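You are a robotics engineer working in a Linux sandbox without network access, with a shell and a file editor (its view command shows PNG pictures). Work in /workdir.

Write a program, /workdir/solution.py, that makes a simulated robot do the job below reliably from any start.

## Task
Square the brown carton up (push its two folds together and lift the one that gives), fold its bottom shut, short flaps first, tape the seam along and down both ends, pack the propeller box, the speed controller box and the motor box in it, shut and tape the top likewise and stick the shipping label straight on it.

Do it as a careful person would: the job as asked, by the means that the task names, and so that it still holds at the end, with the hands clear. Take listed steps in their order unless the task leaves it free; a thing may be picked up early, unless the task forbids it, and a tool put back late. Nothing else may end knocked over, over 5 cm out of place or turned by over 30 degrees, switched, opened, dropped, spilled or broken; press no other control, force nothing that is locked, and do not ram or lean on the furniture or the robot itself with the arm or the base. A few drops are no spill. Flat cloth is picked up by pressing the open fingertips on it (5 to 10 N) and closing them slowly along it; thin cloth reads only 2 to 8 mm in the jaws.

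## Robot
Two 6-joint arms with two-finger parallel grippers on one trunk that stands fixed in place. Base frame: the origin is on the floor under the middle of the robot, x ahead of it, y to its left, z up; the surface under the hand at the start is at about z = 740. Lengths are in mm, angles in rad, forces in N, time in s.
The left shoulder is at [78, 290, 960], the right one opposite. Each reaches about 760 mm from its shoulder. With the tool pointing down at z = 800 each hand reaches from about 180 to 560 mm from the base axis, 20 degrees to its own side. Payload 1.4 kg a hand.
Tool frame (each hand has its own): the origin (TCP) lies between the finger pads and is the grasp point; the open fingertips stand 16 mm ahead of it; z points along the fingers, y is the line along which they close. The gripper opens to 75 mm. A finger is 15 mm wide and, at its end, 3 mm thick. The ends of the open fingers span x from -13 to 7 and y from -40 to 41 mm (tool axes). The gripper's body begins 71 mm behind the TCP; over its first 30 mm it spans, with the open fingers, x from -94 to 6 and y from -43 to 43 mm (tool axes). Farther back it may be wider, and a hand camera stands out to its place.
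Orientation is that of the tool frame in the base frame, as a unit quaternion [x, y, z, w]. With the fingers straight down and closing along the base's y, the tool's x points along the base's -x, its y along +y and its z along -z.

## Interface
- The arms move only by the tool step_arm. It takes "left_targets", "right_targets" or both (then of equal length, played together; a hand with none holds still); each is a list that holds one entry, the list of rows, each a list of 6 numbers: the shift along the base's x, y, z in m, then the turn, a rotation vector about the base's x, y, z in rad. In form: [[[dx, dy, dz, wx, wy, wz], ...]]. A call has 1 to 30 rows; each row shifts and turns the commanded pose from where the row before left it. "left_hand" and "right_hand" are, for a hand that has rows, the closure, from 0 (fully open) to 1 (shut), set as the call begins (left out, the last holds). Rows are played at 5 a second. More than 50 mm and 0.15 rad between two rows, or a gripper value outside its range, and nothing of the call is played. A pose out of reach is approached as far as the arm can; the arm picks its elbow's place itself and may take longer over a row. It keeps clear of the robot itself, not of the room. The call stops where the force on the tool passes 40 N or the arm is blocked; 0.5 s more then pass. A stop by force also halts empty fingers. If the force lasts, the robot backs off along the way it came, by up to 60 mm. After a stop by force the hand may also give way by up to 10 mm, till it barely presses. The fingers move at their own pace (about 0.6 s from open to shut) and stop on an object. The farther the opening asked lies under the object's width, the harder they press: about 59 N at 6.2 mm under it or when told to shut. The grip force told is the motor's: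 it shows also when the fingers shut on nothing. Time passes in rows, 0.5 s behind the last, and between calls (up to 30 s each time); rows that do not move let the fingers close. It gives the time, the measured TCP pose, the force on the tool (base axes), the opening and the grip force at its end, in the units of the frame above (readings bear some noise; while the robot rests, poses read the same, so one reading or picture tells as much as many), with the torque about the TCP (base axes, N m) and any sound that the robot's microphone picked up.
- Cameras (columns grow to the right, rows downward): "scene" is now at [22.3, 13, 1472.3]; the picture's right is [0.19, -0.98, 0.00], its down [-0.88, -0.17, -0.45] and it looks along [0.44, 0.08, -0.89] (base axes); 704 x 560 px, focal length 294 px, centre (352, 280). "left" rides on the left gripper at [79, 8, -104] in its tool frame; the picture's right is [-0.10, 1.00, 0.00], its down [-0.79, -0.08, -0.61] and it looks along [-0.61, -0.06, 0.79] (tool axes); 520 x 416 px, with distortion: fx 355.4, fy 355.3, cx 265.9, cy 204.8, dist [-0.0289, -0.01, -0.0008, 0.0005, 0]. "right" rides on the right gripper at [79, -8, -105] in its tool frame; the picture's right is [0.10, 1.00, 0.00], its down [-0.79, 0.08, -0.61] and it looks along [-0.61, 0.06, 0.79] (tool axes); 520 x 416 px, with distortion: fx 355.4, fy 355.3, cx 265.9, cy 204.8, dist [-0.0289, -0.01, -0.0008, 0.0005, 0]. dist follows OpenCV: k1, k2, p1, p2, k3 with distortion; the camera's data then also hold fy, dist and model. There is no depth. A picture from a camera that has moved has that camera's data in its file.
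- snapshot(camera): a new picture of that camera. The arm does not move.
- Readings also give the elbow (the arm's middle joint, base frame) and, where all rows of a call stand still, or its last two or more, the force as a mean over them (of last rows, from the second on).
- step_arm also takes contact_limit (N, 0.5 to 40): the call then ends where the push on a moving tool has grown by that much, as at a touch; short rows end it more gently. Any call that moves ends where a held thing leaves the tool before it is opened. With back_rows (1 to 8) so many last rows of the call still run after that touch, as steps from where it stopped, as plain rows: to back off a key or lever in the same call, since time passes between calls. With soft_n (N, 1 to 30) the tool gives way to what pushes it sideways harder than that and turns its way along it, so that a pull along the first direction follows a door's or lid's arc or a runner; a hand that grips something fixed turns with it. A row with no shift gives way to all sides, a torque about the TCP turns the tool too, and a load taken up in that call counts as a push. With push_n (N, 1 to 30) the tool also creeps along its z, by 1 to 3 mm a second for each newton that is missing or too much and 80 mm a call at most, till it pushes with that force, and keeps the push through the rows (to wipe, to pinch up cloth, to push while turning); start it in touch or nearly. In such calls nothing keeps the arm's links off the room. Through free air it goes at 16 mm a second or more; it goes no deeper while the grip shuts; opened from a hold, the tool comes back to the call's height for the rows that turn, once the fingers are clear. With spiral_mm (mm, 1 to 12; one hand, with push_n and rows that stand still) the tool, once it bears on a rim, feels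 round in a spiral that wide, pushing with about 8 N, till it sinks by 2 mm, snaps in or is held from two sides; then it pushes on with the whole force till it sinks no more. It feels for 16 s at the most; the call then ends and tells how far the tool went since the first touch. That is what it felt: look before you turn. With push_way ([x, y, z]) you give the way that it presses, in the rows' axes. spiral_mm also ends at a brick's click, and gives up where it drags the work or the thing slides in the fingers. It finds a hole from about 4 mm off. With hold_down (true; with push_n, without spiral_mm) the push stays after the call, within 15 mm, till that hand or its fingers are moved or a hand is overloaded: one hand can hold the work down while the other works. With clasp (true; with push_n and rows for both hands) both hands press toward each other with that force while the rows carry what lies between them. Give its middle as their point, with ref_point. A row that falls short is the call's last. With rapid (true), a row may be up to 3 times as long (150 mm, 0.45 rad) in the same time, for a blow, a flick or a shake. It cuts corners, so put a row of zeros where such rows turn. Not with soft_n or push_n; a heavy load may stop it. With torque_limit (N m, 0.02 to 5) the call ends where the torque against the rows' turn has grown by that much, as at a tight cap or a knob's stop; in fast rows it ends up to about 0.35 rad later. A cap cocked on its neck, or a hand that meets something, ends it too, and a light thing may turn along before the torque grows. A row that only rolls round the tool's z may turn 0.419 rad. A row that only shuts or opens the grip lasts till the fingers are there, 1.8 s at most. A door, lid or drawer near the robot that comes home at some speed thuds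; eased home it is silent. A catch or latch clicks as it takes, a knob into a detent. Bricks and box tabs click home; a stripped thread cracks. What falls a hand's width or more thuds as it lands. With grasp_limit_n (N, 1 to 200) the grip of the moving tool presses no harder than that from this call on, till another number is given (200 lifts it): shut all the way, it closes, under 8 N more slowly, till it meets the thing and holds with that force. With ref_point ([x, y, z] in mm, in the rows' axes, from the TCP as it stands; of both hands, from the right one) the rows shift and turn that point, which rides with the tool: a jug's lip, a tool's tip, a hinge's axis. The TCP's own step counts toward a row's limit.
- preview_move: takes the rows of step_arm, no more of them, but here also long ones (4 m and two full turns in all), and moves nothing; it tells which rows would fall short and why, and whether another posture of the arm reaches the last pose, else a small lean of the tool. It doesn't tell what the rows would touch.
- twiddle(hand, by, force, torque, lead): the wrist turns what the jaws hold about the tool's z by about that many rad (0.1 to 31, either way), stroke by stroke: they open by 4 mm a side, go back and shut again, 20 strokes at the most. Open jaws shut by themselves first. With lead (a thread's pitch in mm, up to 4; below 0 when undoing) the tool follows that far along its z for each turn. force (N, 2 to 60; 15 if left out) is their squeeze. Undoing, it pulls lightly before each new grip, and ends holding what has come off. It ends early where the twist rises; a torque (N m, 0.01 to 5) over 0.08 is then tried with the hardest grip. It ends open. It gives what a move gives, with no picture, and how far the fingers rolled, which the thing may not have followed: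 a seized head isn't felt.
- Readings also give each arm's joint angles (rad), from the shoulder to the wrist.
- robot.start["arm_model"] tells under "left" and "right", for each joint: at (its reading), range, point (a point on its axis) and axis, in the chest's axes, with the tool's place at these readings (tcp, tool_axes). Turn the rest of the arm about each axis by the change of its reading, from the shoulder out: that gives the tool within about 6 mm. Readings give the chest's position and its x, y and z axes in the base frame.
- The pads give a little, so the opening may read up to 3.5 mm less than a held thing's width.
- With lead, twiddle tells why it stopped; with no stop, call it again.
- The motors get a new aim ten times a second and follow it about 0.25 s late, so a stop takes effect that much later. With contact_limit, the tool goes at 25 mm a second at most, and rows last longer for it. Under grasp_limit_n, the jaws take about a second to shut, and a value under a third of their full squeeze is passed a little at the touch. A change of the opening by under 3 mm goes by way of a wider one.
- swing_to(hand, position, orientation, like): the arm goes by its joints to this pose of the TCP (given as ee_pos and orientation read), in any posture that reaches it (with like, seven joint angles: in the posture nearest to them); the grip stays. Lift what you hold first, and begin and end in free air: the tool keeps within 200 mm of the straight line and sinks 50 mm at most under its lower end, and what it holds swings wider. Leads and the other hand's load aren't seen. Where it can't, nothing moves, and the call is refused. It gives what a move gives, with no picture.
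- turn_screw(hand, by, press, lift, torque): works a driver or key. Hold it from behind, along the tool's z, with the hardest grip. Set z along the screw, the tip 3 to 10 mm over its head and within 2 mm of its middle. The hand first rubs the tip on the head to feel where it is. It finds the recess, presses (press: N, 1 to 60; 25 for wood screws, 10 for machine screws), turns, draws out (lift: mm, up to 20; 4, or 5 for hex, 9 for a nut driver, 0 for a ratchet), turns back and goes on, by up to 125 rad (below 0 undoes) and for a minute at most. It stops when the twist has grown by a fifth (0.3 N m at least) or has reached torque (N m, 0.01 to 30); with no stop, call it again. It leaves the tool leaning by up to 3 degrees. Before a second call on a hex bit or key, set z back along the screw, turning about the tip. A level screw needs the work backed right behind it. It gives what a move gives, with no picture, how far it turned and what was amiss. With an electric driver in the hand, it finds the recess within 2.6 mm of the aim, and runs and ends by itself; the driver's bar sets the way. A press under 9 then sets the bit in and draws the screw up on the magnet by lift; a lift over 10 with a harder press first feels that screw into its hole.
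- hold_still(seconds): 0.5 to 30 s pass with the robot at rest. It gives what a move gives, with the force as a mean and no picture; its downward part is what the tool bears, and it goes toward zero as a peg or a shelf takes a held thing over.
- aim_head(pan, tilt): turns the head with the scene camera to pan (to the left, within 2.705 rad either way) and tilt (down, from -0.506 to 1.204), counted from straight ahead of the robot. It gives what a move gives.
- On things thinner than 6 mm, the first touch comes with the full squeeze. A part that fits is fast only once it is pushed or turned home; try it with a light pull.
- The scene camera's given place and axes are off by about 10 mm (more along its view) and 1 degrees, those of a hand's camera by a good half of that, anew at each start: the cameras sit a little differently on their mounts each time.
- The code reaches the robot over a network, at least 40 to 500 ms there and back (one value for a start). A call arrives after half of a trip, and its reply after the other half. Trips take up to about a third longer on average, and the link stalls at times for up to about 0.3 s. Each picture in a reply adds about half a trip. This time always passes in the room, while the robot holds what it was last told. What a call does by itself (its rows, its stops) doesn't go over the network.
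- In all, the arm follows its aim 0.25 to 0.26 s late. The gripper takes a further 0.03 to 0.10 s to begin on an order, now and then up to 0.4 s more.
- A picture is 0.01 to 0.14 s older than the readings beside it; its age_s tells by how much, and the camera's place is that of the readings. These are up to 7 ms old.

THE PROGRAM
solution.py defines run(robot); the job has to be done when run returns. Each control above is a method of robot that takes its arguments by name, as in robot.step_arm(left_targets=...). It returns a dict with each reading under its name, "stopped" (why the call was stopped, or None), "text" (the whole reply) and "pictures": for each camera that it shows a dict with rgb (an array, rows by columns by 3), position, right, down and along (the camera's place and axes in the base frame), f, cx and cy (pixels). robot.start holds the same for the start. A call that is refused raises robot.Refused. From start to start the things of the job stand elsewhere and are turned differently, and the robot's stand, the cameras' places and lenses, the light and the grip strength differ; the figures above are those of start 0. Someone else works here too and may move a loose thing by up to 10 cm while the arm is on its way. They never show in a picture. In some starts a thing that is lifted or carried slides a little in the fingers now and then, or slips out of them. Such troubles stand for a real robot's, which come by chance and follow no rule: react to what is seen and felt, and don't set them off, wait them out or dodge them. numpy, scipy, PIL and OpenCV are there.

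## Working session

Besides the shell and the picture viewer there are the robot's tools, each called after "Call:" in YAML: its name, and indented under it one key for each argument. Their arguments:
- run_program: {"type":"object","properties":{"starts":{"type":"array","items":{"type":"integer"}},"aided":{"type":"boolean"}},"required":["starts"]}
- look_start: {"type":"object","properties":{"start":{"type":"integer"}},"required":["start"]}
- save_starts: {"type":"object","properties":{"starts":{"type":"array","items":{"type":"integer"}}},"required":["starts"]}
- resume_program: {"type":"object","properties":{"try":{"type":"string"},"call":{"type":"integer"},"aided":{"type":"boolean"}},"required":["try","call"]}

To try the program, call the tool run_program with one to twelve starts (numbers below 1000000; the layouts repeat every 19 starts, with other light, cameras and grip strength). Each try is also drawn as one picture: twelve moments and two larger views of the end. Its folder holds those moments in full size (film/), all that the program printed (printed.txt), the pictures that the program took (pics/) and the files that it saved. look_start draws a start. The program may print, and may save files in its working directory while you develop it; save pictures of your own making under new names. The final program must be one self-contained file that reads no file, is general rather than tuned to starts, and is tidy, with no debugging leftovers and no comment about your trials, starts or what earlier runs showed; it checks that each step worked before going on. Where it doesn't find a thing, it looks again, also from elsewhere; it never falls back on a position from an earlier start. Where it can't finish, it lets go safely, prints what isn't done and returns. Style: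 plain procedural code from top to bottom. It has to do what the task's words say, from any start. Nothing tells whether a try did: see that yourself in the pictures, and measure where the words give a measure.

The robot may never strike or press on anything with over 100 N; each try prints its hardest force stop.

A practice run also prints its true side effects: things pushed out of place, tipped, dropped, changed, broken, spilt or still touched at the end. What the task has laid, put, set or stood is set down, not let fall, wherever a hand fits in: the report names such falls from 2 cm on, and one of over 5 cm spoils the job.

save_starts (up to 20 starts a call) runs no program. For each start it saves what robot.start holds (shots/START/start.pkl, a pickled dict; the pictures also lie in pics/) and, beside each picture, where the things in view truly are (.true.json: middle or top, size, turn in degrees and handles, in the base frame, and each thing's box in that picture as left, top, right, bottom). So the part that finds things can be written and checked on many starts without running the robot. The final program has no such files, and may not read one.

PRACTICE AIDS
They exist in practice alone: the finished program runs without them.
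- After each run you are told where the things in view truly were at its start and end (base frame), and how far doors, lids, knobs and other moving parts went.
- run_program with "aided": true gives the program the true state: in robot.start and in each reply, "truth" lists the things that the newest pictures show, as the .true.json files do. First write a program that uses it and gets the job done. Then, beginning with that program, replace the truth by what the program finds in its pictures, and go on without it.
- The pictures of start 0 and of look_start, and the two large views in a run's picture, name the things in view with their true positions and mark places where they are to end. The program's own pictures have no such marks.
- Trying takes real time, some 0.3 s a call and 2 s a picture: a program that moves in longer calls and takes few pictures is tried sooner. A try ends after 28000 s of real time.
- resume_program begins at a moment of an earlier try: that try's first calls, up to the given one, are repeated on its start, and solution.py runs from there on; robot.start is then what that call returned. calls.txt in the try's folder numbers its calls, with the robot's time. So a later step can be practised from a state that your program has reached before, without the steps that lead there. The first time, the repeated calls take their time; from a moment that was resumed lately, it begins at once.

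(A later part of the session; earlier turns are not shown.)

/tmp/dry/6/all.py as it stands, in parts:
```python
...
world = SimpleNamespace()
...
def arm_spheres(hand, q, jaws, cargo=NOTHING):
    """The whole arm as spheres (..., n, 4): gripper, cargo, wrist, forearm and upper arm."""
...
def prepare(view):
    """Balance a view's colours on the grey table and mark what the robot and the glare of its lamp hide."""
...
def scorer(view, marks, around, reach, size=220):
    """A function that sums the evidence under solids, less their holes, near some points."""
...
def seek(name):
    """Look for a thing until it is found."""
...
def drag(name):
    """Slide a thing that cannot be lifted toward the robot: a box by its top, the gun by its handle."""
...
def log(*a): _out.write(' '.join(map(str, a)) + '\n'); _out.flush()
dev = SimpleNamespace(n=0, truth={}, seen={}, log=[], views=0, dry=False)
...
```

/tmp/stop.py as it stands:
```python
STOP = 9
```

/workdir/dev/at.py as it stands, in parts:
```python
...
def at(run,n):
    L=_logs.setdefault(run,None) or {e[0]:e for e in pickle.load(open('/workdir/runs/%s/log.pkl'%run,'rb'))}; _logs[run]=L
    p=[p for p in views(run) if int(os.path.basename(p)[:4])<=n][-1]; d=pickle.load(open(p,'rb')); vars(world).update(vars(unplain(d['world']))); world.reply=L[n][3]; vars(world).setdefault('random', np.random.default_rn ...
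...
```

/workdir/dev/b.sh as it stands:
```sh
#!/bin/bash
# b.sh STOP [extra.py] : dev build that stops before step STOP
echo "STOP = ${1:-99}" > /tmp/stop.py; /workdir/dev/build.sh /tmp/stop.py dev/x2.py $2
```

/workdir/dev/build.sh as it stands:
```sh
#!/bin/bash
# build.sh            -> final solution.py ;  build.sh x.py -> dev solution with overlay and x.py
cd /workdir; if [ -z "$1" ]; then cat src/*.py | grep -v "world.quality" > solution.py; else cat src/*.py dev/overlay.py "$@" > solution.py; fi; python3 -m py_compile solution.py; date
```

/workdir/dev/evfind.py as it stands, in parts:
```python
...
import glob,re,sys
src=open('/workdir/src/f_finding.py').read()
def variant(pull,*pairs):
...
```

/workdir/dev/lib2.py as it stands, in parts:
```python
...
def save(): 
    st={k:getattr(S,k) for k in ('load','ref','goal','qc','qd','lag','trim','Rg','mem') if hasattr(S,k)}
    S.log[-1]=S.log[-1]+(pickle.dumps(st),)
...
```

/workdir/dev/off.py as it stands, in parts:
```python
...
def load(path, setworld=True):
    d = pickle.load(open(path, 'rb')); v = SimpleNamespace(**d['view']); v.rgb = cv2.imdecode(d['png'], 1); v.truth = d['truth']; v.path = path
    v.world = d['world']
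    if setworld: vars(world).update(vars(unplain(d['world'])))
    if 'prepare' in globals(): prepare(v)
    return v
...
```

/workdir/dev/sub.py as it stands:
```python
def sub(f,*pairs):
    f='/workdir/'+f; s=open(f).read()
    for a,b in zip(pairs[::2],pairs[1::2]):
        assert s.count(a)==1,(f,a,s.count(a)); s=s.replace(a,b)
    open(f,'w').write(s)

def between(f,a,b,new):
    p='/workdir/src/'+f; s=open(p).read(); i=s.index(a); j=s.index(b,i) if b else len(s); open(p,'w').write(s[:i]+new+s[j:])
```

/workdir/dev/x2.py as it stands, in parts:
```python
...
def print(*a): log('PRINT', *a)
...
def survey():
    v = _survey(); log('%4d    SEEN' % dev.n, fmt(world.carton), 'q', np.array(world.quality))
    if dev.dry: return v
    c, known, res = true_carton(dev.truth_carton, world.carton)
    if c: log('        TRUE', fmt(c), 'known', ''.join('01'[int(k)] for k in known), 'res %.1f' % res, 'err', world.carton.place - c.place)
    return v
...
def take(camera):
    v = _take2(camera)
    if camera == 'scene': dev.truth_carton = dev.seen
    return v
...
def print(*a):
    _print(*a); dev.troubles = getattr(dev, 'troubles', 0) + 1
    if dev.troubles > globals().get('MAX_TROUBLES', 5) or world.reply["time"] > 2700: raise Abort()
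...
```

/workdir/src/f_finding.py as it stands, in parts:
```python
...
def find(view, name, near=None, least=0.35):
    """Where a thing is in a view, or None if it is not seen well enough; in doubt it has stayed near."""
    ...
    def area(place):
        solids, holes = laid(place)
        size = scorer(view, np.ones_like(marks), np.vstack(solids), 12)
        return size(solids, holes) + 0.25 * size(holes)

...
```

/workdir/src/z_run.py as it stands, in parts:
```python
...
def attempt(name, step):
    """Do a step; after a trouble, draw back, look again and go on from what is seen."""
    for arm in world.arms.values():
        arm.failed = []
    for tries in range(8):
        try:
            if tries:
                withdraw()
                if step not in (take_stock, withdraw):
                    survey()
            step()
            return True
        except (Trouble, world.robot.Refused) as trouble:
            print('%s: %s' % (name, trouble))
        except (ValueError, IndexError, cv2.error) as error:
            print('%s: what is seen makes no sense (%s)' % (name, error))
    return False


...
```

```bash
cd /workdir && sed -n 124,196p runs/061_start109/out.txt | cut -c1-170
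```

```text
 118    SEEN T0 [ 439.7 -337.9   16.1] wall 2 flaps [ 1 -1  0  0  0  0  0  0] q 0.8254229103386832
        TRUE T0 [ 452.6 -341.9   16. ] wall 2 flaps [0 0 0 0 0 0 0 0] known 11111010 res 0.8 err [-12.9   4.1   0.1]
CHECKPOINT step 2 call 119
STEP 2 square the carton up cpu 57
 119  >> arrange squaring
      ease max -11.31 at [ 439.7 -337.9   16.1], n>0.7: 0 of 1
      ease max 1.25 at [ 335. -335.  -14.], n>0.7: 234 of 500
      ease max 1.25 at [ 335. -335.  -14.], n>0.7: 347 of 355
 119  >> carry squaring
      ease max 1.25 at [ 335. -335.  -14.], n>0.7: 234 of 500
      ease max 1.25 at [ 335. -335.  -14.], n>0.7: 347 of 355
 120  285 approach r [ 492. -520.  782.] e [-0.9  2.9 -6.2] [0.4 0.3 0.1] F [-0.6 -0.1  2. ] w0
 120  285 approach l [ 387. -155.  782.] e [-1.1 -0.1 -5.3] [ 0.7  0.1 -0.3] F [0.2 0.5 1.5] w0
 122  287 work l [ 388. -157.  748.] e [-2.2  1.  -4.7] [ 0.6  0.2 -0.1] F [0.1 0.5 1.3] w0
 122  287 work r [ 492. -518.  748.] e [-1.3  2.  -2.1] [0.3 0.  0.3] F [-0.3 -0.   0.8] w0
 123  289 settle l [ 388. -157.  748.] e [-3.1  2.6 -7. ] [ 0.7  0.4 -0.2] F [-0.2  0.8  1.8] w0
 123  289 settle r [ 492. -518.  748.] e [-3.   0.4 -1.2] [-0.2  0.6  0.1] F [ 0.1 -0.   0.2] w0
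 124  290 settle l [ 388. -157.  748.] e [ 4.2 -2.9  3.7] [-0.7 -0.4  0. ] F [-0.2 -0.5 -0.9] w0
 124  290 settle r [ 492. -518.  748.] e [ 1.2 -0.2  0.5] [-0.   0.   0.2] F [ 0.1 -0.2 -0.3] w0
 125  291 settle l [ 388. -157.  748.] e [-1.2  2.6 -0.7] [0.4 0.3 0.1] F [ 0.1 -0.3 -0.2] w0
 126  293 work l [ 388. -157.  742.] e [-2.7  5.  -2. ] [0.8 0.4 0.1] F [ 0.1 -0.3 -1. ] w0
 126  293 work r [ 492. -518.  742.] e [ 1.9  1.4 -1.8] [ 0.1 -0.1  0.3] F [-0.3 -0.3 -0.4] w0
 127  294 work l [ 390. -167.  742.] e [ 3.6 -2.5  4. ] [-0.9 -0.8  0.2] F [-0.2 -0.7 -1.4] w0
 127  294 work r [ 489. -509.  742.] e [ 3.4 -1.5  0.1] [-0.2 -0.6  0.1] F [-0.6  1.2 -0.7] w0
 128  296 work l [ 390. -167.  742.] e [ 6.5 -9.9  6.5] [-2.3 -1.6  0.3] F [-0.  -1.4 -0.8] w0
 128  296 work r [ 489. -509.  742.] e [-1.4 11.2 -0.3] [1.9 0.7 0.6] F [-0.7  1.  -1.6] w0
PRINT square the carton up: the hands do not hold the carton
 128  >> withdraw
 129  297 withdraw l [ 396. -177.  749.] e [ 1.3 -4.4  2. ] [-0.8 -0.4 -0. ] F [-0.1  0.6  0.2] w26
 130  300 withdraw l [ 382. -165.  815.] e [-0.1  3.4 -4. ] [0.5 0.  0.1] F [-0.5  0.3  0.8] w26
 131  302 withdraw r [ 484. -490.  741.] e [-2.9  7.5  1.2] [ 1.1  0.8 -0. ] F [ 0.3 -1.3 -0.8] w26
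 132  304 withdraw r [ 475. -496.  810.] e [-0.8  2.  -2.9] [ 0.7  0.2 -0. ] F [ 0.  -0.   0.9] w26
 133  308 park l [ 329.  324. 1000.] e [ 1.5 -0.3 -1.4] [-0.3  0.  -0. ] F [-0.4 -0.1  1. ] w26
 133  308 park r [ 294. -435. 1000.] e [-3.4  1.5 -0.8] [-0.1  0.2  0.1] F [ 0.1 -0.1  0.2] w26
 136    FIND scene propeller box [469.6 123.2  60.2] q 0.88 err [-13.4   2.2   0.2]
 136    FIND scene speed controller box [376.8 153.4  54. ] q 0.81 err [-12.2   1.4   0. ]
 136    FIND scene motor box [320.7 224.   60.5] q 0.84 err [-12.3   1.   -0.5]
 136    FIND scene tape gun [ 474.6 -641.3   19.6] q 0.61 err [-14.4   3.7  -0.4]
 136    SEEN T0 [ 428.9 -296.8   15.2] wall 2 flaps [ 2 -2  1  0  0  1  0  0] q 0.8253415783638557
        TRUE T0 [ 442.3 -300.5   15.2] wall 2 flaps [0 0 0 0 0 1 0 0] known 11111010 res 1.2 err [-13.4   3.8  -0. ]
 136  >> arrange squaring
      ease max -4.82 at [ 428.9 -296.8   15.2], n>0.7: 0 of 1
      ease max 1.25 at [ 335. -335.  -14.], n>0.7: 234 of 500
      ease max 1.25 at [ 335. -335.  -14.], n>0.7: 347 of 355
 136  >> carry squaring
      ease max 1.25 at [ 335. -335.  -14.], n>0.7: 234 of 500
      ease max 1.25 at [ 335. -335.  -14.], n>0.7: 347 of 355
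 137  334 approach r [ 479. -480.  780.] e [-1.2 -2.3 -6.3] [-0.1  0.1 -0.3] F [-0.1  0.9  2.4] w0
 137  334 approach l [ 379. -113.  783.] e [-6.  -0.2 -3.4] [ 0.4  0.6 -0.5] F [0.9 0.5 0.1] w0
 139  336 work l [ 380. -115.  749.] e [-5.6  0.6 -2.9] [ 0.5  0.6 -0.4] F [ 0.9  0.2 -0. ] w0
 139  336 work r [ 478. -478.  746.] e [-2.4 -1.2 -2.3] [-0.1  0.2  0. ] F [0.  0.5 1. ] w0
 140  337 settle l [ 380. -115.  749.] e [ 6.4 -0.   3.1] [-0.9 -0.6  0.6] F [-1.5 -0.1  0.5] w0
 140  337 settle r [ 478. -478.  746.] e [-3.2  1.  -2.3] [0.1 0.6 0.3] F [ 0.1 -0.1  0.5] w0
 141  338 settle l [ 380. -115.  749.] e [4.7 0.1 1.8] [-0.6 -0.6  0.4] F [-1.1  0.1  0.4] w0
 141  338 settle r [ 478. -478.  746.] e [ 2.2 -0.6  0.6] [-0.  -0.1  0.3] F [ 0.1 -0.2 -0.4] w0
 142  340 settle l [ 380. -115.  749.] e [-3.   3.3 -0.8] [ 0.8  0.3 -0.1] F [ 0.5 -0.2 -0.4] w0
 143  341 settle l [ 380. -115.  749.] e [-3.4  2.6 -4.3] [ 0.6  0.8 -0.1] F [ 0.2 -0.   0.9] w0
 144  343 work l [ 380. -115.  743.] e [-3.4  1.1 -2.7] [ 0.4  0.6 -0.1] F [ 0.4  0.  -0.7] w0
 144  343 work r [ 478. -478.  740.] e [ 4.2 -1.5 -0.9] [-0.3 -0.6  0.3] F [-0.3  0.1 -0.8] w0
 145  344 work l [ 382. -125.  743.] e [-5.1  9.7 -2.6] [ 2.2  1.7 -0. ] F [ 1.1 -2.6 -1.2] w0
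 145  344 work r [ 475. -469.  740.] e [3.  2.4 0. ] [ 0.2 -0.6  0.4] F [-0.8  0.4 -1.2] w0
 146  346 work l [ 382. -125.  743.] e [-4.7  8.4 -3. ] [1.9 1.7 0. ] F [ 1.4 -4.3 -0.9] w0
 146  346 work r [ 475. -469.  740.] e [ 0.1 11.4  0.5] [2.  0.1 0. ] F [-0.9  1.  -1.5] w0
 147  350 work l [ 390. -119.  743.] e [-10.   -1.1  -1.8] [ 1.1  1.9 -1. ] F [ 1.9 -3.7 -2.1] w0
 147  350 work r [ 340. -471.  740.] e [10.3  0.1  0.7] [ 0.6 -1.7  0.6] F [-0.5  2.3 -1.5] w0
 148  352 catch_up l [ 400. -120.  743.] e [-18.    1.   -3.3] [ 1.8  3.1 -1.6] F [ 3.  -3.8 -2.6] w0
 148  352 catch_up r [ 330. -469.  740.] e [ 8.9 -1.2  0.5] [ 0.4 -1.6  0. ] F [-0.2  2.9 -1. ] w0
 149  354 work l [ 391. -109.  749.] e [-7.9 -2.6 -7.1] [ 0.5  1.3 -0.6] F [1.2 0.6 1.1] w0
 149  354 work r [ 339. -481.  746.] e [ 3.5 -1.4  3.6] [-0.6 -0.  -0.1] F [-0.4 -0.7 -3.1] w0
 150  356 work l [ 391. -107.  783.] e [-5.  -2.9 -6.9] [ 0.4  1.  -0.6] F [0.7 0.6 1.4] w0
 150  356 work r [ 339. -483.  780.] e [ 2.6 -1.8  3.1] [-0.5 -0.   0.2] F [-0.2 -0.4 -2.4] w0
 151  360 park l [ 329.  324. 1000.] e [-1.5 -0.4  2.2] [-0.1  0.1  0.1] F [ 0.6  0.2 -1.5] w0
 151  360 park r [ 294. -435. 1000.] e [1.6 0.5 3.6] [-0.6 -0.4  0.2] F [-0.2 -1.2 -2.5] w0
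```

```bash
cd /workdir && ls runs/060_start109/pics | grep png | sed -n 40,70p | tr '\n' ' '; python3 -c "
from PIL import Image
import glob
fs=[f for f in sorted(glob.glob('runs/060_start109/pics/*_left.png')) if 80<int(f.split('/')[-1][:3])<200][:8]
print(fs)
W=Image.new('RGB',(1560,832))
for i,f in enumerate(fs[:6]): W.paste(Image.open(f).convert('RGB'),(520*(i%3),416*(i//3)))
W.save('/tmp/v.png')
"
```

```text
082_scene.png 083_scene.png 084_scene.png 086_left.png 096_scene.png 097_scene.png 099_left.png 108_scene.png 109_scene.png 111_left.png 120_scene.png 121_scene.png 123_left.png 132_scene.png 133_scene.png 135_left.png 144_scene.png 145_scene.png 147_left.png 163_scene.png 164_scene.png 166_right.png 181_scene.png 183_left.png 199_scene.png 201_right.png 220_scene.png 222_scene.png 238_scene.png 240_scene.png 251_scene.png ['runs/060_start109/pics/086_left.png', 'runs/060_start109/pics/099_left.png', 'runs/060_start109/pics/111_left.png', 'runs/060_start109/pics/123_left.png', 'runs/060_start109/pics/135_left.png', 'runs/060_start109/pics/147_left.png', 'runs/060_start109/pics/183_left.png']
```

View /tmp/v.png

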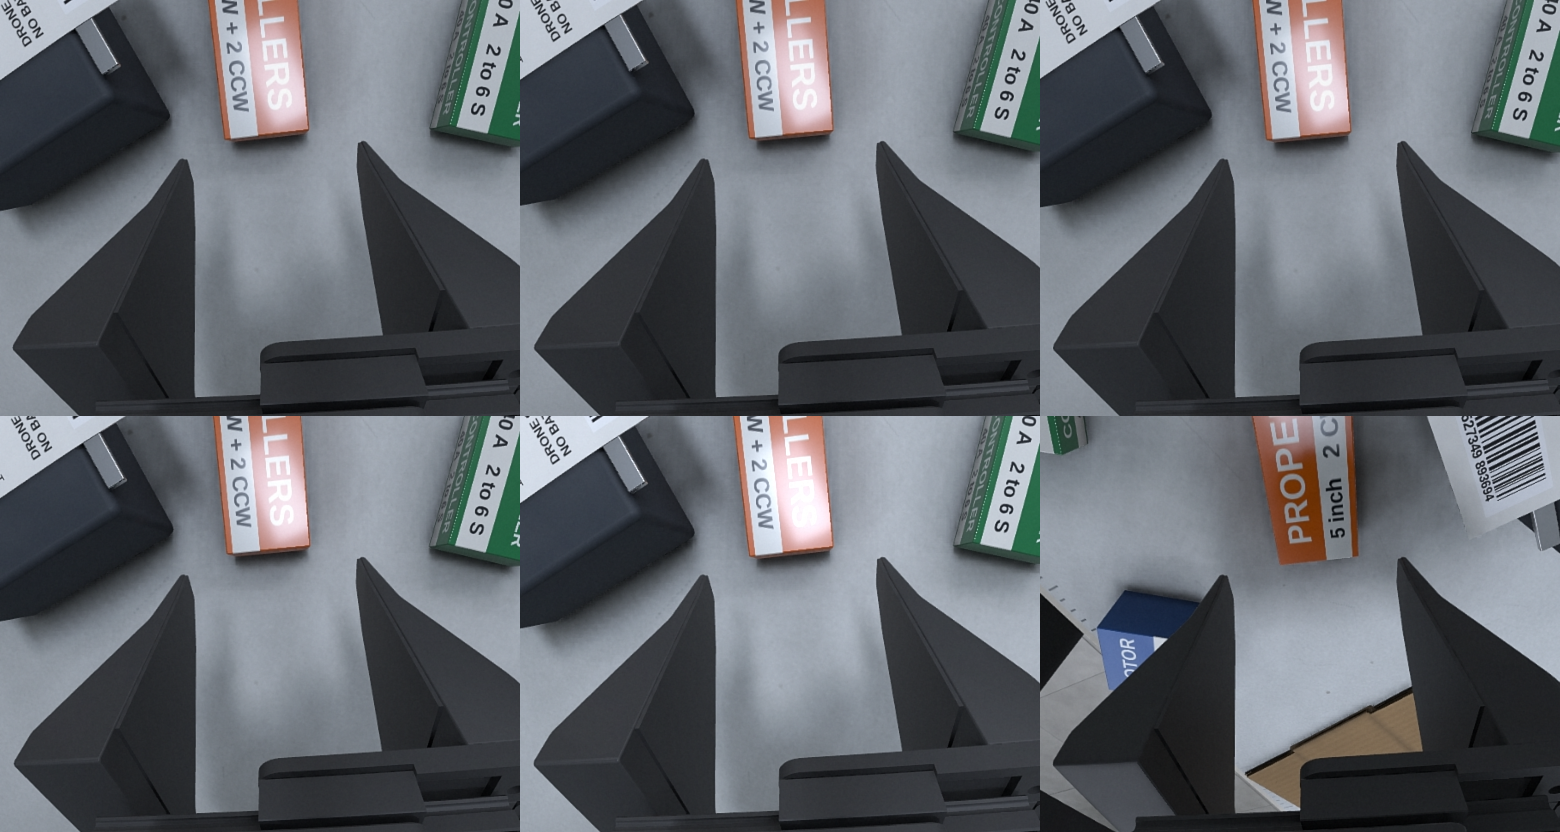

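```bash
cd /workdir && cat > /tmp/g3.py <<'E'
exec(open('/workdir/dev/at.py').read())
import sys,json
from PIL import Image
def print(*a): sys.stdout.write(' '.join(map(str,a))+'\n')
at('061_start109',70)
class R:
    def snapshot(s,camera):
        d=json.load(open(F+'.json')); d['rgb']=np.array(Image.open(F+'.png').convert('RGB')); return {'pictures':{camera:d}}
world.robot=R(); dev.dry=True
near_=world.places['propeller box']
for n in (86,99,111,123,135,147):
    F='/workdir/runs/060_start109/pics/%03d_left'%n
    v=take('left')
    v.arms={'left':arm_spheres('left',v.q,64.)}; v=prepare(v)
    print(n,near_.round(),find(v,'propeller box',near_,0.3),world.quality)
E
python3 /tmp/g3.py; cat > /tmp/ed.py <<'E'
exec(open('/workdir/dev/sub.py').read())
sub('src/f_finding.py',
'''        size = scorer(view, np.ones_like(marks), np.vstack(solids), 12)
''','''        size = scorer(view, np.maximum(marks, ~view.glare), np.vstack(solids), 12)
''')
sub('src/z_run.py',
'''    for arm in world.arms.values():
        arm.failed = []
    for tries in range(8):
        try:
''','''    for tries in range(9):
        if tries % 3 == 0:   # a pose that has failed may be the only one
            for arm in world.arms.values():
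                arm.failed = []
        try:
''')
E
python3 /tmp/ed.py; python3 /tmp/g3.py; cat dev/off.py | head -30
```

```text
"""offline: exec src + overlay in this namespace, load dumped views"""
import glob, os, sys, pickle
os.makedirs('/tmp/off', exist_ok=True); os.chdir('/tmp/off')
exec(compile(''.join(open(f).read() for f in sorted(glob.glob('/workdir/src/*.py')) + ['/workdir/dev/overlay.py']), 'src', 'exec'))
def load(path, setworld=True):
    d = pickle.load(open(path, 'rb')); v = SimpleNamespace(**d['view']); v.rgb = cv2.imdecode(d['png'], 1); v.truth = d['truth']; v.path = path
    v.world = d['world']
    if setworld: vars(world).update(vars(unplain(d['world'])))
    if 'prepare' in globals(): prepare(v)
    return v
def views(run, cam=''): return sorted(glob.glob('/workdir/runs/%s/views/*%s.pkl' % (run, cam)))
def mont(ims, cols, path='/tmp/m.png', w=None):
    if w: ims = [cv2.resize(i, (w, int(w * i.shape[0] / i.shape[1])), interpolation=cv2.INTER_AREA if w < i.shape[1] else cv2.INTER_CUBIC) for i in ims]
    H, W = max(i.shape[0] for i in ims), max(i.shape[1] for i in ims); out = np.zeros((H * -(-len(ims) // cols), W * cols, 3), np.uint8)
    for k, i in enumerate(ims): out[k // cols * H:k // cols * H + i.shape[0], k % cols * W:k % cols * W + i.shape[1]] = i
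    cv2.imwrite(path, out[..., ::-1])
S8 = (1, 2, 4, 6, 9, 12, 14, 18)
def calibrated(s):
    """views of run 042 with their calibrated cameras, moved into the true frame"""
    E = pickle.load(open('/workdir/dev/cal042.pkl', 'rb'))[s]; vs = [load(p) for p in views('042_start%d' % s)]
    L = {e[0]: e for e in pickle.load(open('/workdir/runs/042_start%d/log.pkl' % s, 'rb'))}; dev.truth = {}
    c = np.r_[E['true'][:2], 0]; R = Rz(-E['carton'][2])
    for v in vs:
        if v.camera != 'scene': v.q = v.q - BACKLASH * L[v.n][4][v.camera][2]
        place_view(v, E[v.camera]); v.p = c + R @ (v.p - c - E['carton'] * [1, 1, 0]); v.R = R @ v.R; dev.truth.update(v.truth)
    return vs
def ortho(v, place, z, half, k=3, R=None):
    g = np.stack(np.meshgrid(np.arange(-half[0] * k, half[0] * k), -np.arange(-half[1] * k, half[1] * k)), -1) / k
    P = np.dstack([g, 0 * g[..., 0]]); P = at_place((P if R is None else P @ R.T) + np.array(z if np.ndim(z) else [0, 0, z]), place)
    return cv2.remap(v.rgb, project(v, P).astype(np.float32), None, cv2.INTER_CUBIC)Traceback (most recent call last):
  File "/tmp/g3.py", line 13, in <module>
    v=take('left')
  File "src", line 2504, in take
  File "src", line 742, in take
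  File "src", line 444, in spheres_now
  File "src", line 420, in readings
KeyError: 'left_joint angles'
Traceback (most recent call last):
  File "/tmp/g3.py", line 13, in <module>
    v=take('left')
  File "src", line 2505, in take
  File "src", line 742, in take
  File "src", line 444, in spheres_now
  File "src", line 420, in readings
KeyError: 'left_joint angles'
```

```bash
cd /workdir && sed -i "s/at('061_start109',70)/at('061_start109',71)/" /tmp/g3.py && python3 /tmp/g3.py; sed -i "s/^world.robot=R()/src=open('\/workdir\/src\/f_finding.py').read().replace('np.maximum(marks, ~view.glare)','np.ones_like(marks)'); exec(src)\nworld.robot=R()/" /tmp/g3.py; echo OLD; python3 /tmp/g3.py
```

```text
86 [481.  71.  71.] [481.2  75.2  72.1] 0.3000121926131552
99 [481.  71.  71.] [481.2  75.5  72. ] 0.36624291318410374
111 [481.  71.  71.] [480.7  74.2  72.1] 0.33629242746581445
123 [481.  71.  71.] None 0.27942019141800073
135 [481.  71.  71.] [481.   74.4  72. ] 0.3814308251261461
147 [481.  71.  71.] [481.6  71.1  71.4] 0.9739512308096988
OLD
86 [481.  71.  71.] None 0.18488362375815864
99 [481.  71.  71.] None 0.22682133934826898
111 [481.  71.  71.] None 0.20190879783185622
123 [481.  71.  71.] None 0.17478552702719985
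135 [481.  71.  71.] None 0.23501600445895768
147 [481.  71.  71.] [481.6  71.1  71.4] 0.8290394735869245
```

```bash
cd /workdir && cat > dev/dragtest.py <<'E'

def drag_test(name):
    def step():
        seek(name); before = world.places[name].copy()
        drag(name); want = world.places[name].copy()
        survey(); seek(name)
        log('DRAGGED', name, 'from', before, 'wanted', want, 'got', world.places[name])
    return step
STEPS = (STEPS[0],) + tuple(('drag ' + n, drag_test(n)) for n in ('tape gun', 'speed controller box', 'motor box', 'propeller box'))
E
dev/b.sh 99 dev/dragtest.py
```

```text
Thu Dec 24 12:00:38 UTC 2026
```

Call:
run_program:
  starts: [0,3,11]
  aided: true

```text
start 0: the program ran to its end; ended at 275 s after 130 calls; force stops 0; side effects: none; picture: runs/062_start0/film.png
truly, at the start (base frame, mm): brown carton middle [365.0, -80.0, 742.0], turned -90.0 degrees; propeller box middle [365.0, 155.0, 754.0], turned -93.0 degrees; brown carton inside top [323.0, -80.0, 813.0], turned -90.0 degrees; speed controller box middle [222.0, 278.0, 753.0], turned 2.0 degrees; motor box middle [237.0, 108.0, 761.0], turned -65.0 degrees; shipping label middle [468.0, 150.0, 815.0], turned -90.0 degrees; brown carton left bottom flap middle [285.0, -45.0, 748.0], turned to 0.0 degrees (shut 90.0, open 0.0); brown carton left wall middle [365.0, -45.0, 748.0], turned to 2.0 degrees (shut 90.0, open 0.0); brown carton front bottom flap middle [281.0, -80.0, 742.0], turned to 0.0 degrees (shut 90.0, open 0.0); brown carton left top flap middle [445.0, -45.0, 748.0], turned to 0.0 degrees (shut 90.0, open 0.0); brown carton front top flap middle [449.0, -80.0, 742.0], turned to 0.0 degrees (shut 90.0, open 0.0);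 brown carton back bottom flap middle [281.0, -220.0, 751.0], turned to 0.0 degrees (shut 90.0, open 0.0); brown carton back wall middle [365.0, -220.0, 751.0], turned to 178.0 degrees (shut 90.0, open 0.0); brown carton back top flap middle [449.0, -220.0, 751.0], turned to 0.0 degrees (shut 90.0, open 0.0); label feeder middle [501.0, 150.0, 777.0], turned -90.0 degrees; carton leaflet middle [699.0, -150.0, 873.0], turned -90.0 degrees
truly, at the end (base frame, mm): brown carton middle [365.0, -80.0, 742.0], turned -90.0 degrees; propeller box middle [365.0, 155.0, 754.0], turned -93.0 degrees; brown carton inside top [323.0, -80.0, 813.0], turned -90.0 degrees; speed controller box middle [222.0, 278.0, 753.0], turned 2.0 degrees; motor box middle [237.0, 108.0, 761.0], turned -65.0 degrees; shipping label middle [468.0, 150.0, 815.0], turned -90.0 degrees; red tape gun middle [371.0, -458.0, 769.0], turned 8.0 degrees; brown carton right wall middle [365.0, -255.0, 744.0], turned to 2.0 degrees (shut 90.0, open 0.0); brown carton back bottom flap middle [281.0, -220.0, 751.0], turned to 0.0 degrees (shut 90.0, open 0.0); label feeder middle [501.0, 150.0, 777.0], turned -90.0 degrees; brown carton back wall middle [365.0, -220.0, 751.0], turned to 178.0 degrees (shut 90.0, open 0.0); brown carton right top flap middle [445.0, -255.0, 744.0], turned to -0.0 degrees (shut 90.0, open 0.0); brown carton back top flap middle [449.0, -220.0, 751.0], turned to 0.0 degrees (shut 90.0, open 0.0); brown carton front bottom flap middle [281.0, -80.0, 742.0], turned to 0.0 degrees (shut 90.0, open 0.0); brown carton left wall middle [365.0, -45.0, 748.0], turned to 2.0 degrees (shut 90.0, open 0.0); brown carton left bottom flap middle [285.0, -45.0, 748.0], turned to 0.0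 degrees (shut 90.0, open 0.0)
truly, parts that move: brown carton left bottom flap turns from 90 (shut) to 0 (open) degrees: 0 at the start, 0 to 0 on the way, 0 at the end; brown carton left wall turns from 90 (shut) to 0 (open) degrees: 2 at the start, 2 to 2 on the way, 2 at the end; brown carton front bottom flap turns from 90 (shut) to 0 (open) degrees: 0 at the start, 0 to 0 on the way, 0 at the end; brown carton left top flap turns from 90 (shut) to 0 (open) degrees: 0 at the start, 0 to 0 on the way, 0 at the end; brown carton front top flap turns from 90 (shut) to 0 (open) degrees: 0 at the start, 0 to 0 on the way, 0 at the end; brown carton back bottom flap turns from 90 (shut) to 0 (open) degrees: 0 at the start, 0 to 0 on the way, 0 at the end; brown carton back wall turns from 90 (shut) to 0 (open) degrees: 178 at the start, 178 to 178 on the way, 178 at the end; brown carton back top flap turns from 90 (shut) to 0 (open) degrees: 0 at the start, 0 to 0 on the way, 0 at the end

start 3: the program ran to its end; ended at 236 s after 127 calls; force stops 0; side effects: none; picture: runs/062_start3/film.png
truly, at the start (base frame, mm): brown carton middle [389.0, -181.0, 742.0], turned -90.0 degrees; propeller box middle [486.0, 44.0, 754.0], turned 111.0 degrees; brown carton inside top [347.0, -181.0, 813.0], turned -90.0 degrees; speed controller box middle [393.0, 200.0, 753.0], turned -30.0 degrees; motor box middle [359.0, 25.0, 761.0], turned -96.0 degrees; shipping label middle [587.0, 73.0, 815.0], turned -83.0 degrees; brown carton left bottom flap middle [309.0, -147.0, 748.0], turned to 0.0 degrees (shut 90.0, open 0.0); brown carton front bottom flap middle [306.0, -182.0, 742.0], turned to 0.0 degrees (shut 90.0, open 0.0); brown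 carton left wall middle [389.0, -146.0, 748.0], turned to 2.0 degrees (shut 90.0, open 0.0); brown carton back bottom flap middle [307.0, -322.0, 751.0], turned to 0.0 degrees (shut 90.0, open 0.0); brown carton left top flap middle [469.0, -145.0, 748.0], turned to 0.0 degrees (shut 90.0, open 0.0); brown carton front top flap middle [473.0, -181.0, 742.0], turned to 0.0 degrees (shut 90.0, open 0.0); brown carton back wall middle [390.0, -321.0, 751.0], turned to 178.0 degrees (shut 90.0, open 0.0); brown carton back top flap middle [474.0, -320.0, 751.0], turned to 0.0 degrees (shut 90.0, open 0.0); label feeder middle [620.0, 76.0, 777.0], turned -83.0 degrees; carton leaflet middle [712.0, -230.0, 873.0], turned -84.0 degrees
truly, at the end (base frame, mm): brown carton middle [389.0, -181.0, 742.0], turned -90.0 degrees; propeller box middle [464.0, 104.0, 754.0], turned 111.0 degrees; brown carton inside top [347.0, -181.0, 813.0], turned -90.0 degrees; speed controller box middle [369.0, 137.0, 753.0], turned -31.0 degrees; motor box middle [353.0, 29.0, 761.0], turned -97.0 degrees; shipping label middle [587.0, 73.0, 815.0], turned -83.0 degrees; brown carton back bottom flap middle [307.0, -322.0, 751.0], turned to 0.0 degrees (shut 90.0, open 0.0); brown carton back wall middle [390.0, -321.0, 751.0], turned to 178.0 degrees (shut 90.0, open 0.0); brown carton back top flap middle [474.0, -320.0, 751.0], turned to 0.0 degrees (shut 90.0, open 0.0); brown carton front bottom flap middle [306.0, -182.0, 742.0], turned to 0.0 degrees (shut 90.0, open 0.0); brown carton left bottom flap middle [309.0, -147.0, 748.0], turned to 0.0 degrees (shut 90.0, open 0.0); red tape gun middle [557.0, -549.0, 769.0], turned -13.0 degrees; brown carton left wall middle [389.0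, -146.0, 748.0], turned to 2.0 degrees (shut 90.0, open 0.0); brown carton front top flap middle [473.0, -181.0, 742.0], turned to 0.0 degrees (shut 90.0, open 0.0); brown carton left top flap middle [469.0, -145.0, 748.0], turned to 0.0 degrees (shut 90.0, open 0.0)
truly, parts that move: brown carton left bottom flap turns from 90 (shut) to 0 (open) degrees: 0 at the start, 0 to 0 on the way, 0 at the end; brown carton front bottom flap turns from 90 (shut) to 0 (open) degrees: 0 at the start, 0 to 0 on the way, 0 at the end; brown carton left wall turns from 90 (shut) to 0 (open) degrees: 2 at the start, 2 to 2 on the way, 2 at the end; brown carton back bottom flap turns from 90 (shut) to 0 (open) degrees: 0 at the start, 0 to 0 on the way, 0 at the end; brown carton left top flap turns from 90 (shut) to 0 (open) degrees: 0 at the start, 0 to 0 on the way, 0 at the end; brown carton front top flap turns from 90 (shut) to 0 (open) degrees: 0 at the start, 0 to 0 on the way, 0 at the end; brown carton back wall turns from 90 (shut) to 0 (open) degrees: 178 at the start, 178 to 178 on the way, 178 at the end; brown carton back top flap turns from 90 (shut) to 0 (open) degrees: 0 at the start, 0 to 0 on the way, 0 at the end

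start 11: the program ran to its end; ended at 246 s after 124 calls; force stops 0; side effects: none; picture: runs/062_start11/film.png
truly, at the start (base frame, mm): brown carton middle [482.0, -124.0, 742.0], turned -86.0 degrees; propeller box middle [499.0, 305.0, 754.0], turned 0.0 degrees; brown carton inside top [440.0, -127.0, 813.0], turned -86.0 degrees; speed controller box middle [380.0, 321.0, 753.0], turned 89.0 degrees; motor box middle [390.0, 92.0, 761.0], turned -101.0 degrees; shipping label middle [498.0, 134.0, 815.0], turned -81.0 degrees; brown carton left bottom flap middle [400.0, -95.0, 748.0], turned to 0.0 degrees (shut 90.0, open 0.0); brown carton front bottom flap middle [399.0, -131.0, 742.0], turned to 0.0 degrees (shut 90.0, open 0.0); brown carton back bottom flap middle [409.0, -270.0, 751.0], turned to 0.0 degrees (shut 90.0, open 0.0); brown carton left wall middle [480.0, -89.0, 748.0], turned to 2.0 degrees (shut 90.0, open 0.0); brown carton back wall middle [493.0, -264.0, 751.0], turned to 178.0 degrees (shut 90.0, open 0.0); label feeder middle [530.0, 139.0, 777.0], turned -81.0 degrees; brown carton left top flap middle [559.0, -83.0, 748.0], turned to 0.0 degrees (shut 90.0, open 0.0); brown carton front top flap middle [566.0, -118.0, 742.0], turned to 0.0 degrees (shut 90.0, open 0.0); brown carton back top flap middle [576.0, -257.0, 751.0], turned to 0.0 degrees (shut 90.0, open 0.0)
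truly, at the end (base frame, mm): brown carton middle [482.0, -124.0, 742.0], turned -86.0 degrees; propeller box middle [471.0, 285.0, 754.0], turned 0.0 degrees; brown carton inside top [440.0, -127.0, 813.0], turned -86.0 degrees; speed controller box middle [376.0, 321.0, 753.0], turned 88.0 degrees; motor box middle [389.0, 92.0, 761.0], turned -102.0 degrees; shipping label middle [498.0, 134.0, 815.0], turned -81.0 degrees; brown carton back bottom flap middle [409.0, -270.0, 751.0], turned to 0.0 degrees (shut 90.0, open 0.0); red tape gun middle [532.0, -467.0, 769.0], turned -3.0 degrees; label feeder middle [530.0, 139.0, 777.0], turned -81.0 degrees; brown carton back wall middle [493.0, -264.0, 751.0], turned to 178.0 degrees (shut 90.0, open 0.0); brown carton back top flap middle [576.0, -257.0, 751.0], turned to 0.0 degrees (shut 90.0, open 0.0); brown carton front bottom flap middle [399.0, -131.0, 742.0], turned to 0.0 degrees (shut 90.0, open 0.0); brown carton left bottom flap middle [400.0, -95.0, 748.0], turned to 0.0 degrees (shut 90.0, open 0.0)
truly, parts that move: brown carton left bottom flap turns from 90 (shut) to 0 (open) degrees: 0 at the start, 0 to 0 on the way, 0 at the end; brown carton front bottom flap turns from 90 (shut) to 0 (open) degrees: 0 at the start, 0 to 0 on the way, 0 at the end; brown carton back bottom flap turns from 90 (shut) to 0 (open) degrees: 0 at the start, 0 to 0 on the way, 0 at the end; brown carton left wall turns from 90 (shut) to 0 (open) degrees: 2 at the start, 2 to 2 on the way, 2 at the end; brown carton back wall turns from 90 (shut) to 0 (open) degrees: 178 at the start, 178 to 178 on the way, 178 at the end; brown carton left top flap turns from 90 (shut) to 0 (open) degrees: 0 at the start, 0 to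 0 on the way, 0 at the end; brown carton front top flap turns from 90 (shut) to 0 (open) degrees: 0 at the start, 0 to 0 on the way, 0 at the end; brown carton back top flap turns from 90 (shut) to 0 (open) degrees: 0 at the start, 0 to 0 on the way, 0 at the end
```

```bash
cd /workdir && for s in 0 3 11; do echo == $s; sed -n '/STEP 1/,$p' runs/062_start$s/out.txt | grep -v "FIND\|SEEN\|TRUE\|park\|settle" | cut -c1-170; done
```

```text
== 0
STEP 1 drag tape gun cpu 16
  70  >> drag tape gun
  71  154 drag r [ 329. -447.  827.] e [-1.   1.1 -1.8] [0.  0.4 0.2] F [-0.2 -0.6 -0.4] w49
  72  157 drag r [ 333. -467.  771.] e [-6.2  3.8  6.5] [0.6 1.8 0.8] F [ 1.4 -2.8 -5.3] w49
  77  170 drag r [ 333. -467.  771.] e [-6.8 -1.   4.9] [-0.7  1.8  0.2] F [ 1.3 -1.1 -3.9] w31
  78  174 drag r [ 259. -478.  771.] e [39.6 -5.6  2.3] [-0.6 -9.6 -0.6] F [-6.6  2.1  5.5] w31
  79  177 drag r [ 259. -478.  771.] e [10.7 -7.6 -0.9] [-1.5 -4.  -1.4] F [-2.2  6.1  8.6] w48
  80  180 drag r [ 255. -458.  827.] e [ 3.8 -6.3 -5.6] [-1.3 -0.9 -1.8] F [-0.9  4.7  6.5] w48
DRAGGED tape gun from [ 383.3 -441.5   10. ] wanted [ 309.1 -452.6   10. ] got [ 364.1 -458.4    8.1]
CHECKPOINT step 2 call 84
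STEP 2 drag speed controller box cpu 19
  85  >> drag speed controller box
PRINT drag speed controller box: the speed controller box is out of reach
  85  >> withdraw
  86  191 withdraw l [ 329.  325. 1001.] e [-0.1  0.7 -0. ] [ 0.   0.  -0.1] F [ 0.  -0.3  0. ] w75
  87  194 withdraw l [ 316.  324. 1070.] e [-2.3  0.6 -0.6] [ 0.1  0.2 -0.1] F [ 0.2 -0.3  0.3] w75
  88  196 withdraw r [ 294. -433. 1001.] e [0.4 0.7 0. ] [ 0.2 -0.1 -0.2] F [-0.1 -0.2 -0. ] w58
  89  198 withdraw r [ 283. -427. 1069.] e [ 0.2  1.5 -1.7] [ 0.1 -0.1 -0.3] F [-0.6 -0.4  1. ] w58
  94  >> drag speed controller box
PRINT drag speed controller box: the speed controller box is out of reach
  94  >> withdraw
  95  208 withdraw l [328. 325. 998.] e [-0.9  0.2 -1.3] [-0.   0.1  0.1] F [-0.1 -0.2  0.8] w75
  96  211 withdraw l [ 315.  323. 1066.] e [-0.4 -0.1 -1.2] [-0.1 -0.  -0. ] F [-0.2 -0.1  0.8] w75
  97  213 withdraw r [ 294. -434.  998.] e [-0.2 -0.3 -0. ] [-0.1  0.   0.4] F [ 0.  0. -0.] w68
  98  216 withdraw r [ 282. -428. 1067.] e [-0.6 -0.1 -0.9] [-0.1  0.   0.3] F [-0.1  0.2  0.5] w68
 103  >> drag speed controller box
PRINT drag speed controller box: the speed controller box is out of reach
 103  >> withdraw
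 104  226 withdraw l [329. 324. 999.] e [-0.5 -0.2 -0.5] [-0.1 -0.  -0. ] F [-0.1  0.   0.3] w75
 105  228 withdraw l [ 316.  323. 1067.] e [-0.5 -0.3 -1.2] [-0.1 -0.1  0. ] F [-0.3  0.   0.8] w75
 106  230 withdraw r [ 293. -435.  998.] e [-0.3 -0.9 -0.2] [-0.1 -0.1 -0.1] F [0.1 0.5 0.3] w75
 107  233 withdraw r [ 282. -429. 1066.] e [-1.5 -1.1 -1. ] [-0.2  0.3 -0. ] F [0.2 0.6 0.7] w75
 112  >> drag speed controller box
PRINT drag speed controller box: the speed controller box is out of reach
 112  >> withdraw
 113  243 withdraw l [328. 323. 998.] e [-0.5 -0.9 -0. ] [-0.1 -0.   0.1] F [-0.   0.4  0. ] w75
 114  246 withdraw l [ 316.  322. 1066.] e [-0.7 -1.1 -1.5] [-0.1 -0.   0.1] F [-0.3  0.4  1. ] w75
 115  248 withdraw r [ 292. -436.  999.] e [-0.2 -0.3 -0. ] [-0.   0.  -0.4] F [0.1 0.1 0. ] w75
 116  250 withdraw r [ 281. -430. 1067.] e [-0.8  0.2 -1.7] [ 0.   0.2 -0.5] F [-0.1  0.1  1. ] w75
 121  >> drag speed controller box
PRINT drag speed controller box: the speed controller box is out of reach
 121  >> withdraw
 122  261 withdraw l [328. 322. 999.] e [-0.9  0.2 -1.3] [0.1 0.1 0.1] F [-0.1 -0.   0.8] w75
 123  263 withdraw l [ 316.  321. 1067.] e [-0.3 -0.1 -0.2] [ 0.1 -0.1  0. ] F [-0.1  0.2  0.2] w75
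 124  265 withdraw r [ 293. -435.  998.] e [0. 0. 0.] [ 0. -0.  0.] F [-0. -0. -0.] w75
 125  268 withdraw r [ 282. -428. 1066.] e [ 0.3 -0.  -1.1] [0.1 0.  0.1] F [-0.2  0.1  0.8] w75
 130  >> drag speed controller box
PRINT drag speed controller box: the speed controller box is out of reach
ABORTED
END time 272 calls 130 cpu 34
== 3
STEP 1 drag tape gun cpu 15
  70  >> drag tape gun
  71  118 drag r [ 511. -565.  825.] e [-2.7 -1.5 -2.1] [ 0.1  0.2 -0. ] F [-0.2  0.9  1. ] w48
  72  120 drag r [ 526. -585.  771.] e [-3.4  2.  -3.6] [0.1 0.6 0.2] F [-0.2  0.   0.4] w48
  77  129 drag r [ 526. -585.  771.] e [ 2.7 -3.5  2. ] [-0.2 -0.7  0.5] F [-0.4  0.9  0.7] w32
  78  133 drag r [ 462. -546.  771.] e [25.8 -6.8 14. ] [-0.6 -6.3 -0.8] F [-3.   1.6  0.9] w26
  79  135 drag r [ 462. -546.  771.] e [12.6 -5.3  9.2] [-0.8 -3.3 -1.2] F [-1.1  0.7 -0.5] w48
  80  137 drag r [ 447. -526.  825.] e [ 6.4 -5.   6.3] [-0.8 -1.4 -0.2] F [-0.2  0.7 -0.5] w48
DRAGGED tape gun from [ 579.5 -567.1    2. ] wanted [ 515.5 -527.9    2. ] got [ 544.  -554.2  -13.1]
CHECKPOINT step 2 call 84
STEP 2 drag speed controller box cpu 18
  85  >> drag speed controller box
  86  149 drag l [389. 175. 824.] e [-1.6  0.8 -2.9] [0.2 0.4 0.2] F [ 0.  -0.1  0.8] w0
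  87  151 drag l [397. 188. 766.] e [-1.6  0.4 -3.6] [0.2 0.2 0. ] F [-0.1  0.3  0.5] w0
  89  154 drag l [397. 188. 766.] e [-2.   1.  -1.3] [0.4 0.2 0. ] F [ 0.3  0.3 -0.5] w0
  90  158 drag l [326. 212. 766.] e [-4.8 -0.4 -6.9] [-0.3  1.4  0. ] F [-0.2 -0.2 -0.5] w0
  91  160 drag l [326. 212. 766.] e [-0.2 -1.  -1.5] [-0.4  0.   0.1] F [-0.2  0.1  1. ] w0
  92  162 drag l [318. 199. 824.] e [-2.9  0.7  0.6] [-0.1  0.4 -0. ] F [ 0.5  0.3 -0.6] w0
DRAGGED speed controller box from [397.4 188.2 -31.8] wanted [326.2 211.8 -31.8] got [372.4 126.9 -32.9]
CHECKPOINT step 3 call 96
STEP 3 drag motor box cpu 21
  97  >> drag motor box
  98  177 drag l [345.  11. 840.] e [ 1.  -3.3  0.3] [-0.6 -0.1 -0. ] F [-0.   0.3  0.1] w0
  99  180 drag l [360.  18. 782.] e [-3.3  1.  -1.9] [ 0.7  0.3 -0.1] F [ 1.2  0.3 -1.3] w0
 101  182 drag l [360.  18. 782.] e [ 0.7 -0.1 -1.5] [-0.5 -0.1  0.1] F [-0.8  0.2  1.4] w0
 102  186 drag l [305.  69. 782.] e [ -5.6   3.  -10.5] [-0.5  1.8  0.3] F [-2.  -0.1  3.4] w0
 103  189 drag l [305.  69. 782.] e [-1.5  1.6 -3.6] [-1.   0.4  0.5] F [-1.8 -0.1  4.4] w0
 104  191 drag l [291.  63. 840.] e [ 0.7 -0.2 -0.6] [-1.1  0.3  0.4] F [-1.8 -0.4  3.6] w0
DRAGGED motor box from [359.6  17.8 -95.8] wanted [305.   69.2 -95.8] got [353.9  21.7 -97. ]
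CHECKPOINT step 4 call 108
STEP 4 drag propeller box cpu 25
 109  >> drag propeller box
 110  204 drag l [484.  49. 826.] e [-2.1  1.3 -3.8] [ 0.1  0.3 -0. ] F [-0.3  0.   0.5] w0
 111  207 drag l [481.  33. 768.] e [-2.8  2.6 -2.2] [0.2 0.9 0.2] F [ 0.2 -0.7 -0.5] w0
 114  211 drag l [481.  33. 768.] e [ 0.8 -0.2 -0.4] [-0.2 -0.2 -0.1] F [-0.2  0.   0. ] w0
 115  215 drag l [458. 105. 768.] e [ 3.3 -7.2 -2. ] [-0.3 -1.7 -0.5] F [-0.9  3.1 -0. ] w0
 116  217 drag l [458. 105. 768.] e [ 1.4 -3.8  0. ] [-0.6 -1.  -0.4] F [-0.7  1.4  1.4] w0
 117  219 drag l [461. 120. 826.] e [-2.1 -2.1  0.3] [-0.2  0.2 -0.3] F [0.3 0.6 0.4] w0
DRAGGED propeller box from [480.8  33.4 108.5] wanted [458.1 104.8 108.5] got [462.   91.9 108.8]
 120  >> withdraw
 121  226 withdraw l [ 330.  322. 1000.] e [-2.7  0.8 -1.2] [ 0.3  0.7 -0.2] F [ 0.3 -0.1  0.5] w26
 122  229 withdraw l [ 318.  321. 1069.] e [-1.4  1.  -2.1] [ 0.4  0.2 -0.2] F [-0.1 -0.1  1.5] w26
 123  230 withdraw r [ 289. -435.  998.] e [-1.6 -0.9 -1.1] [ 0.3  0.1 -0.3] F [0.5 1.2 1. ] w58
 124  232 withdraw r [ 278. -429. 1067.] e [-0.5 -0.2 -0.6] [ 0.4 -0.1 -0.4] F [0.3 0.8 0.7] w58
ALL DONE
END time 236 calls 127 cpu 28
== 11
STEP 1 drag tape gun cpu 16
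  71  >> drag tape gun
  72  129 drag r [ 487. -437.  827.] e [-0.5  4.5 -1. ] [0.4 0.3 0.3] F [-0.1 -1.2 -0.7] w48
  73  132 drag r [ 487. -458.  771.] e [-3.2  3.2  6.3] [0.3 0.8 0.5] F [ 0.6 -1.2 -2.4] w48
  78  141 drag r [ 487. -458.  771.] e [-3.8 -1.4  4.7] [-0.6  0.9 -0. ] F [ 0.7 -0.2 -1.8] w31
  79  145 drag r [ 416. -483.  771.] e [36.9  2.6  2.4] [ 0.5 -9.7 -1.3] F [-5.8  0.5  3. ] w30
  80  147 drag r [ 416. -483.  771.] e [ 8.3 -6.  -2.8] [ 0.4 -4.5 -2.3] F [-2.   4.5  7.2] w48
  81  150 drag r [ 416. -463.  827.] e [ -1.3  -4.7 -17.1] [ 0.5 -0.8 -2.1] F [-0.7  4.   9.5] w48
DRAGGED tape gun from [ 541.  -442.7   -1.5] wanted [ 470.4 -468.    -1.5] got [ 519.6 -466.3   -2.5]
CHECKPOINT step 2 call 85
STEP 2 drag speed controller box cpu 18
  86  >> drag speed controller box
  87  161 drag l [369. 301. 824.] e [-0.3 -0.3 -2.1] [0.  0.5 0.4] F [ 0.2 -0.1  0.6] w0
  88  163 drag l [370. 316. 766.] e [-1.6 -1.3 -1.5] [-0.1  0.3 -0.2] F [ 0.2  0.7 -0.4] w0
  89  165 drag l [370. 316. 766.] e [-1.6 -1.3 -1.5] [-0.1  0.3 -0.2] F [ 0.2  0.7 -0.4] w0
  90  169 drag l [295. 312. 766.] e [-5.  -4.7 -7.6] [-1.4  1.2  0.4] F [ 0.1  0.6 -0.3] w0
  91  172 drag l [295. 312. 766.] e [-0.8 -2.5 -3.1] [-0.6  0.   0.2] F [-0.1  0.7  0.8] w0
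  92  174 drag l [295. 297. 824.] e [-1.4 -1.3 -0.2] [-0.3  0.5  0.3] F [ 0.5  0.5 -0.5] w0
DRAGGED speed controller box from [370.1 316.5  87.8] wanted [295.2 312.5  87.8] got [368.1 316.4  89. ]
CHECKPOINT step 3 call 96
STEP 3 drag motor box cpu 21
  97  >> drag motor box
  98  187 drag l [383. 105. 840.] e [ 0.   1.6 -4.3] [0.4 0.6 0.2] F [-0.2 -0.3  0.7] w0
  99  190 drag l [381.  90. 782.] e [-1.8  1.  -1.6] [0.2 0.1 0.3] F [-0.2  0.2  0.7] w0
 100  191 drag l [381.  90. 782.] e [-2.1  0.4 -1.6] [0.2 0.1 0.3] F [-0.2  0.6  1.1] w0
 101  195 drag l [318. 131. 782.] e [-7.1  7.2 -9.1] [ 2.3  1.4 -0.1] F [0.1 0.4 0.6] w0
 102  198 drag l [318. 131. 782.] e [-3.3  1.3 -3.3] [ 0.4  0.5 -0. ] F [-0.1  0.6  1.8] w0
 103  200 drag l [321. 146. 840.] e [-1.7 -0.9 -1.4] [0.1 0.4 0.2] F [0.1 1.2 1.9] w0
DRAGGED motor box from [380.8  90.1 -99.4] wanted [318.1 131.2 -99.4] got [ 379.3   89.9 -102.5]
CHECKPOINT step 4 call 107
STEP 4 drag propeller box cpu 24
 108  >> drag propeller box
 109  213 drag l [481. 286. 826.] e [ 1.8  0.3 -0.7] [0.  0.2 0.5] F [ 0.2 -0.2  0.3] w0
 110  216 drag l [489. 299. 768.] e [-1.8 -0.  -2.2] [0.2 0.4 0.3] F [ 0.4  0.3 -0.3] w0
 111  217 drag l [489. 299. 768.] e [-1.5 -0.1 -2.1] [0.2 0.4 0.3] F [ 0.3  0.3 -0.3] w0
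 112  222 drag l [431. 251. 768.] e [ 5.7 -1.3 -3.9] [-0.2 -1.2 -0. ] F [-1.6 -0.1 -2. ] w0
 113  224 drag l [431. 251. 768.] e [-0.2 -0.3 -4.2] [ 0.1 -0.1  0.4] F [-0.4  0.2  0.9] w0
 114  226 drag l [424. 238. 826.] e [-2.2  0.4 -2.5] [0.3 0.7 0.2] F [0.4 0.1 0. ] w0
DRAGGED propeller box from [489.  299.   -0.8] wanted [431.4 250.9  -0.8] got [462.5 279.2  -0.4]
 117  >> withdraw
 118  235 withdraw l [330. 321. 999.] e [-0.2 -0.9 -0. ] [-0.3  0.   0.2] F [ 0.   0.1 -0. ] w26
 119  238 withdraw l [ 317.  320. 1068.] e [ 0.3 -0.7  0.3] [-0.3 -0.1  0.3] F [-0.   0.  -0.2] w26
 120  240 withdraw r [ 288. -432. 1000.] e [-2.2  0.5 -0.1] [ 0.4  0.4 -0.2] F [ 0.6  0.3 -0.3] w58
 121  242 withdraw r [ 277. -426. 1068.] e [ 0.4 -0.4  0.3] [ 0.3 -0.2 -0.3] F [ 0.3  0.4 -0.4] w58
ALL DONE
END time 246 calls 124 cpu 27
```

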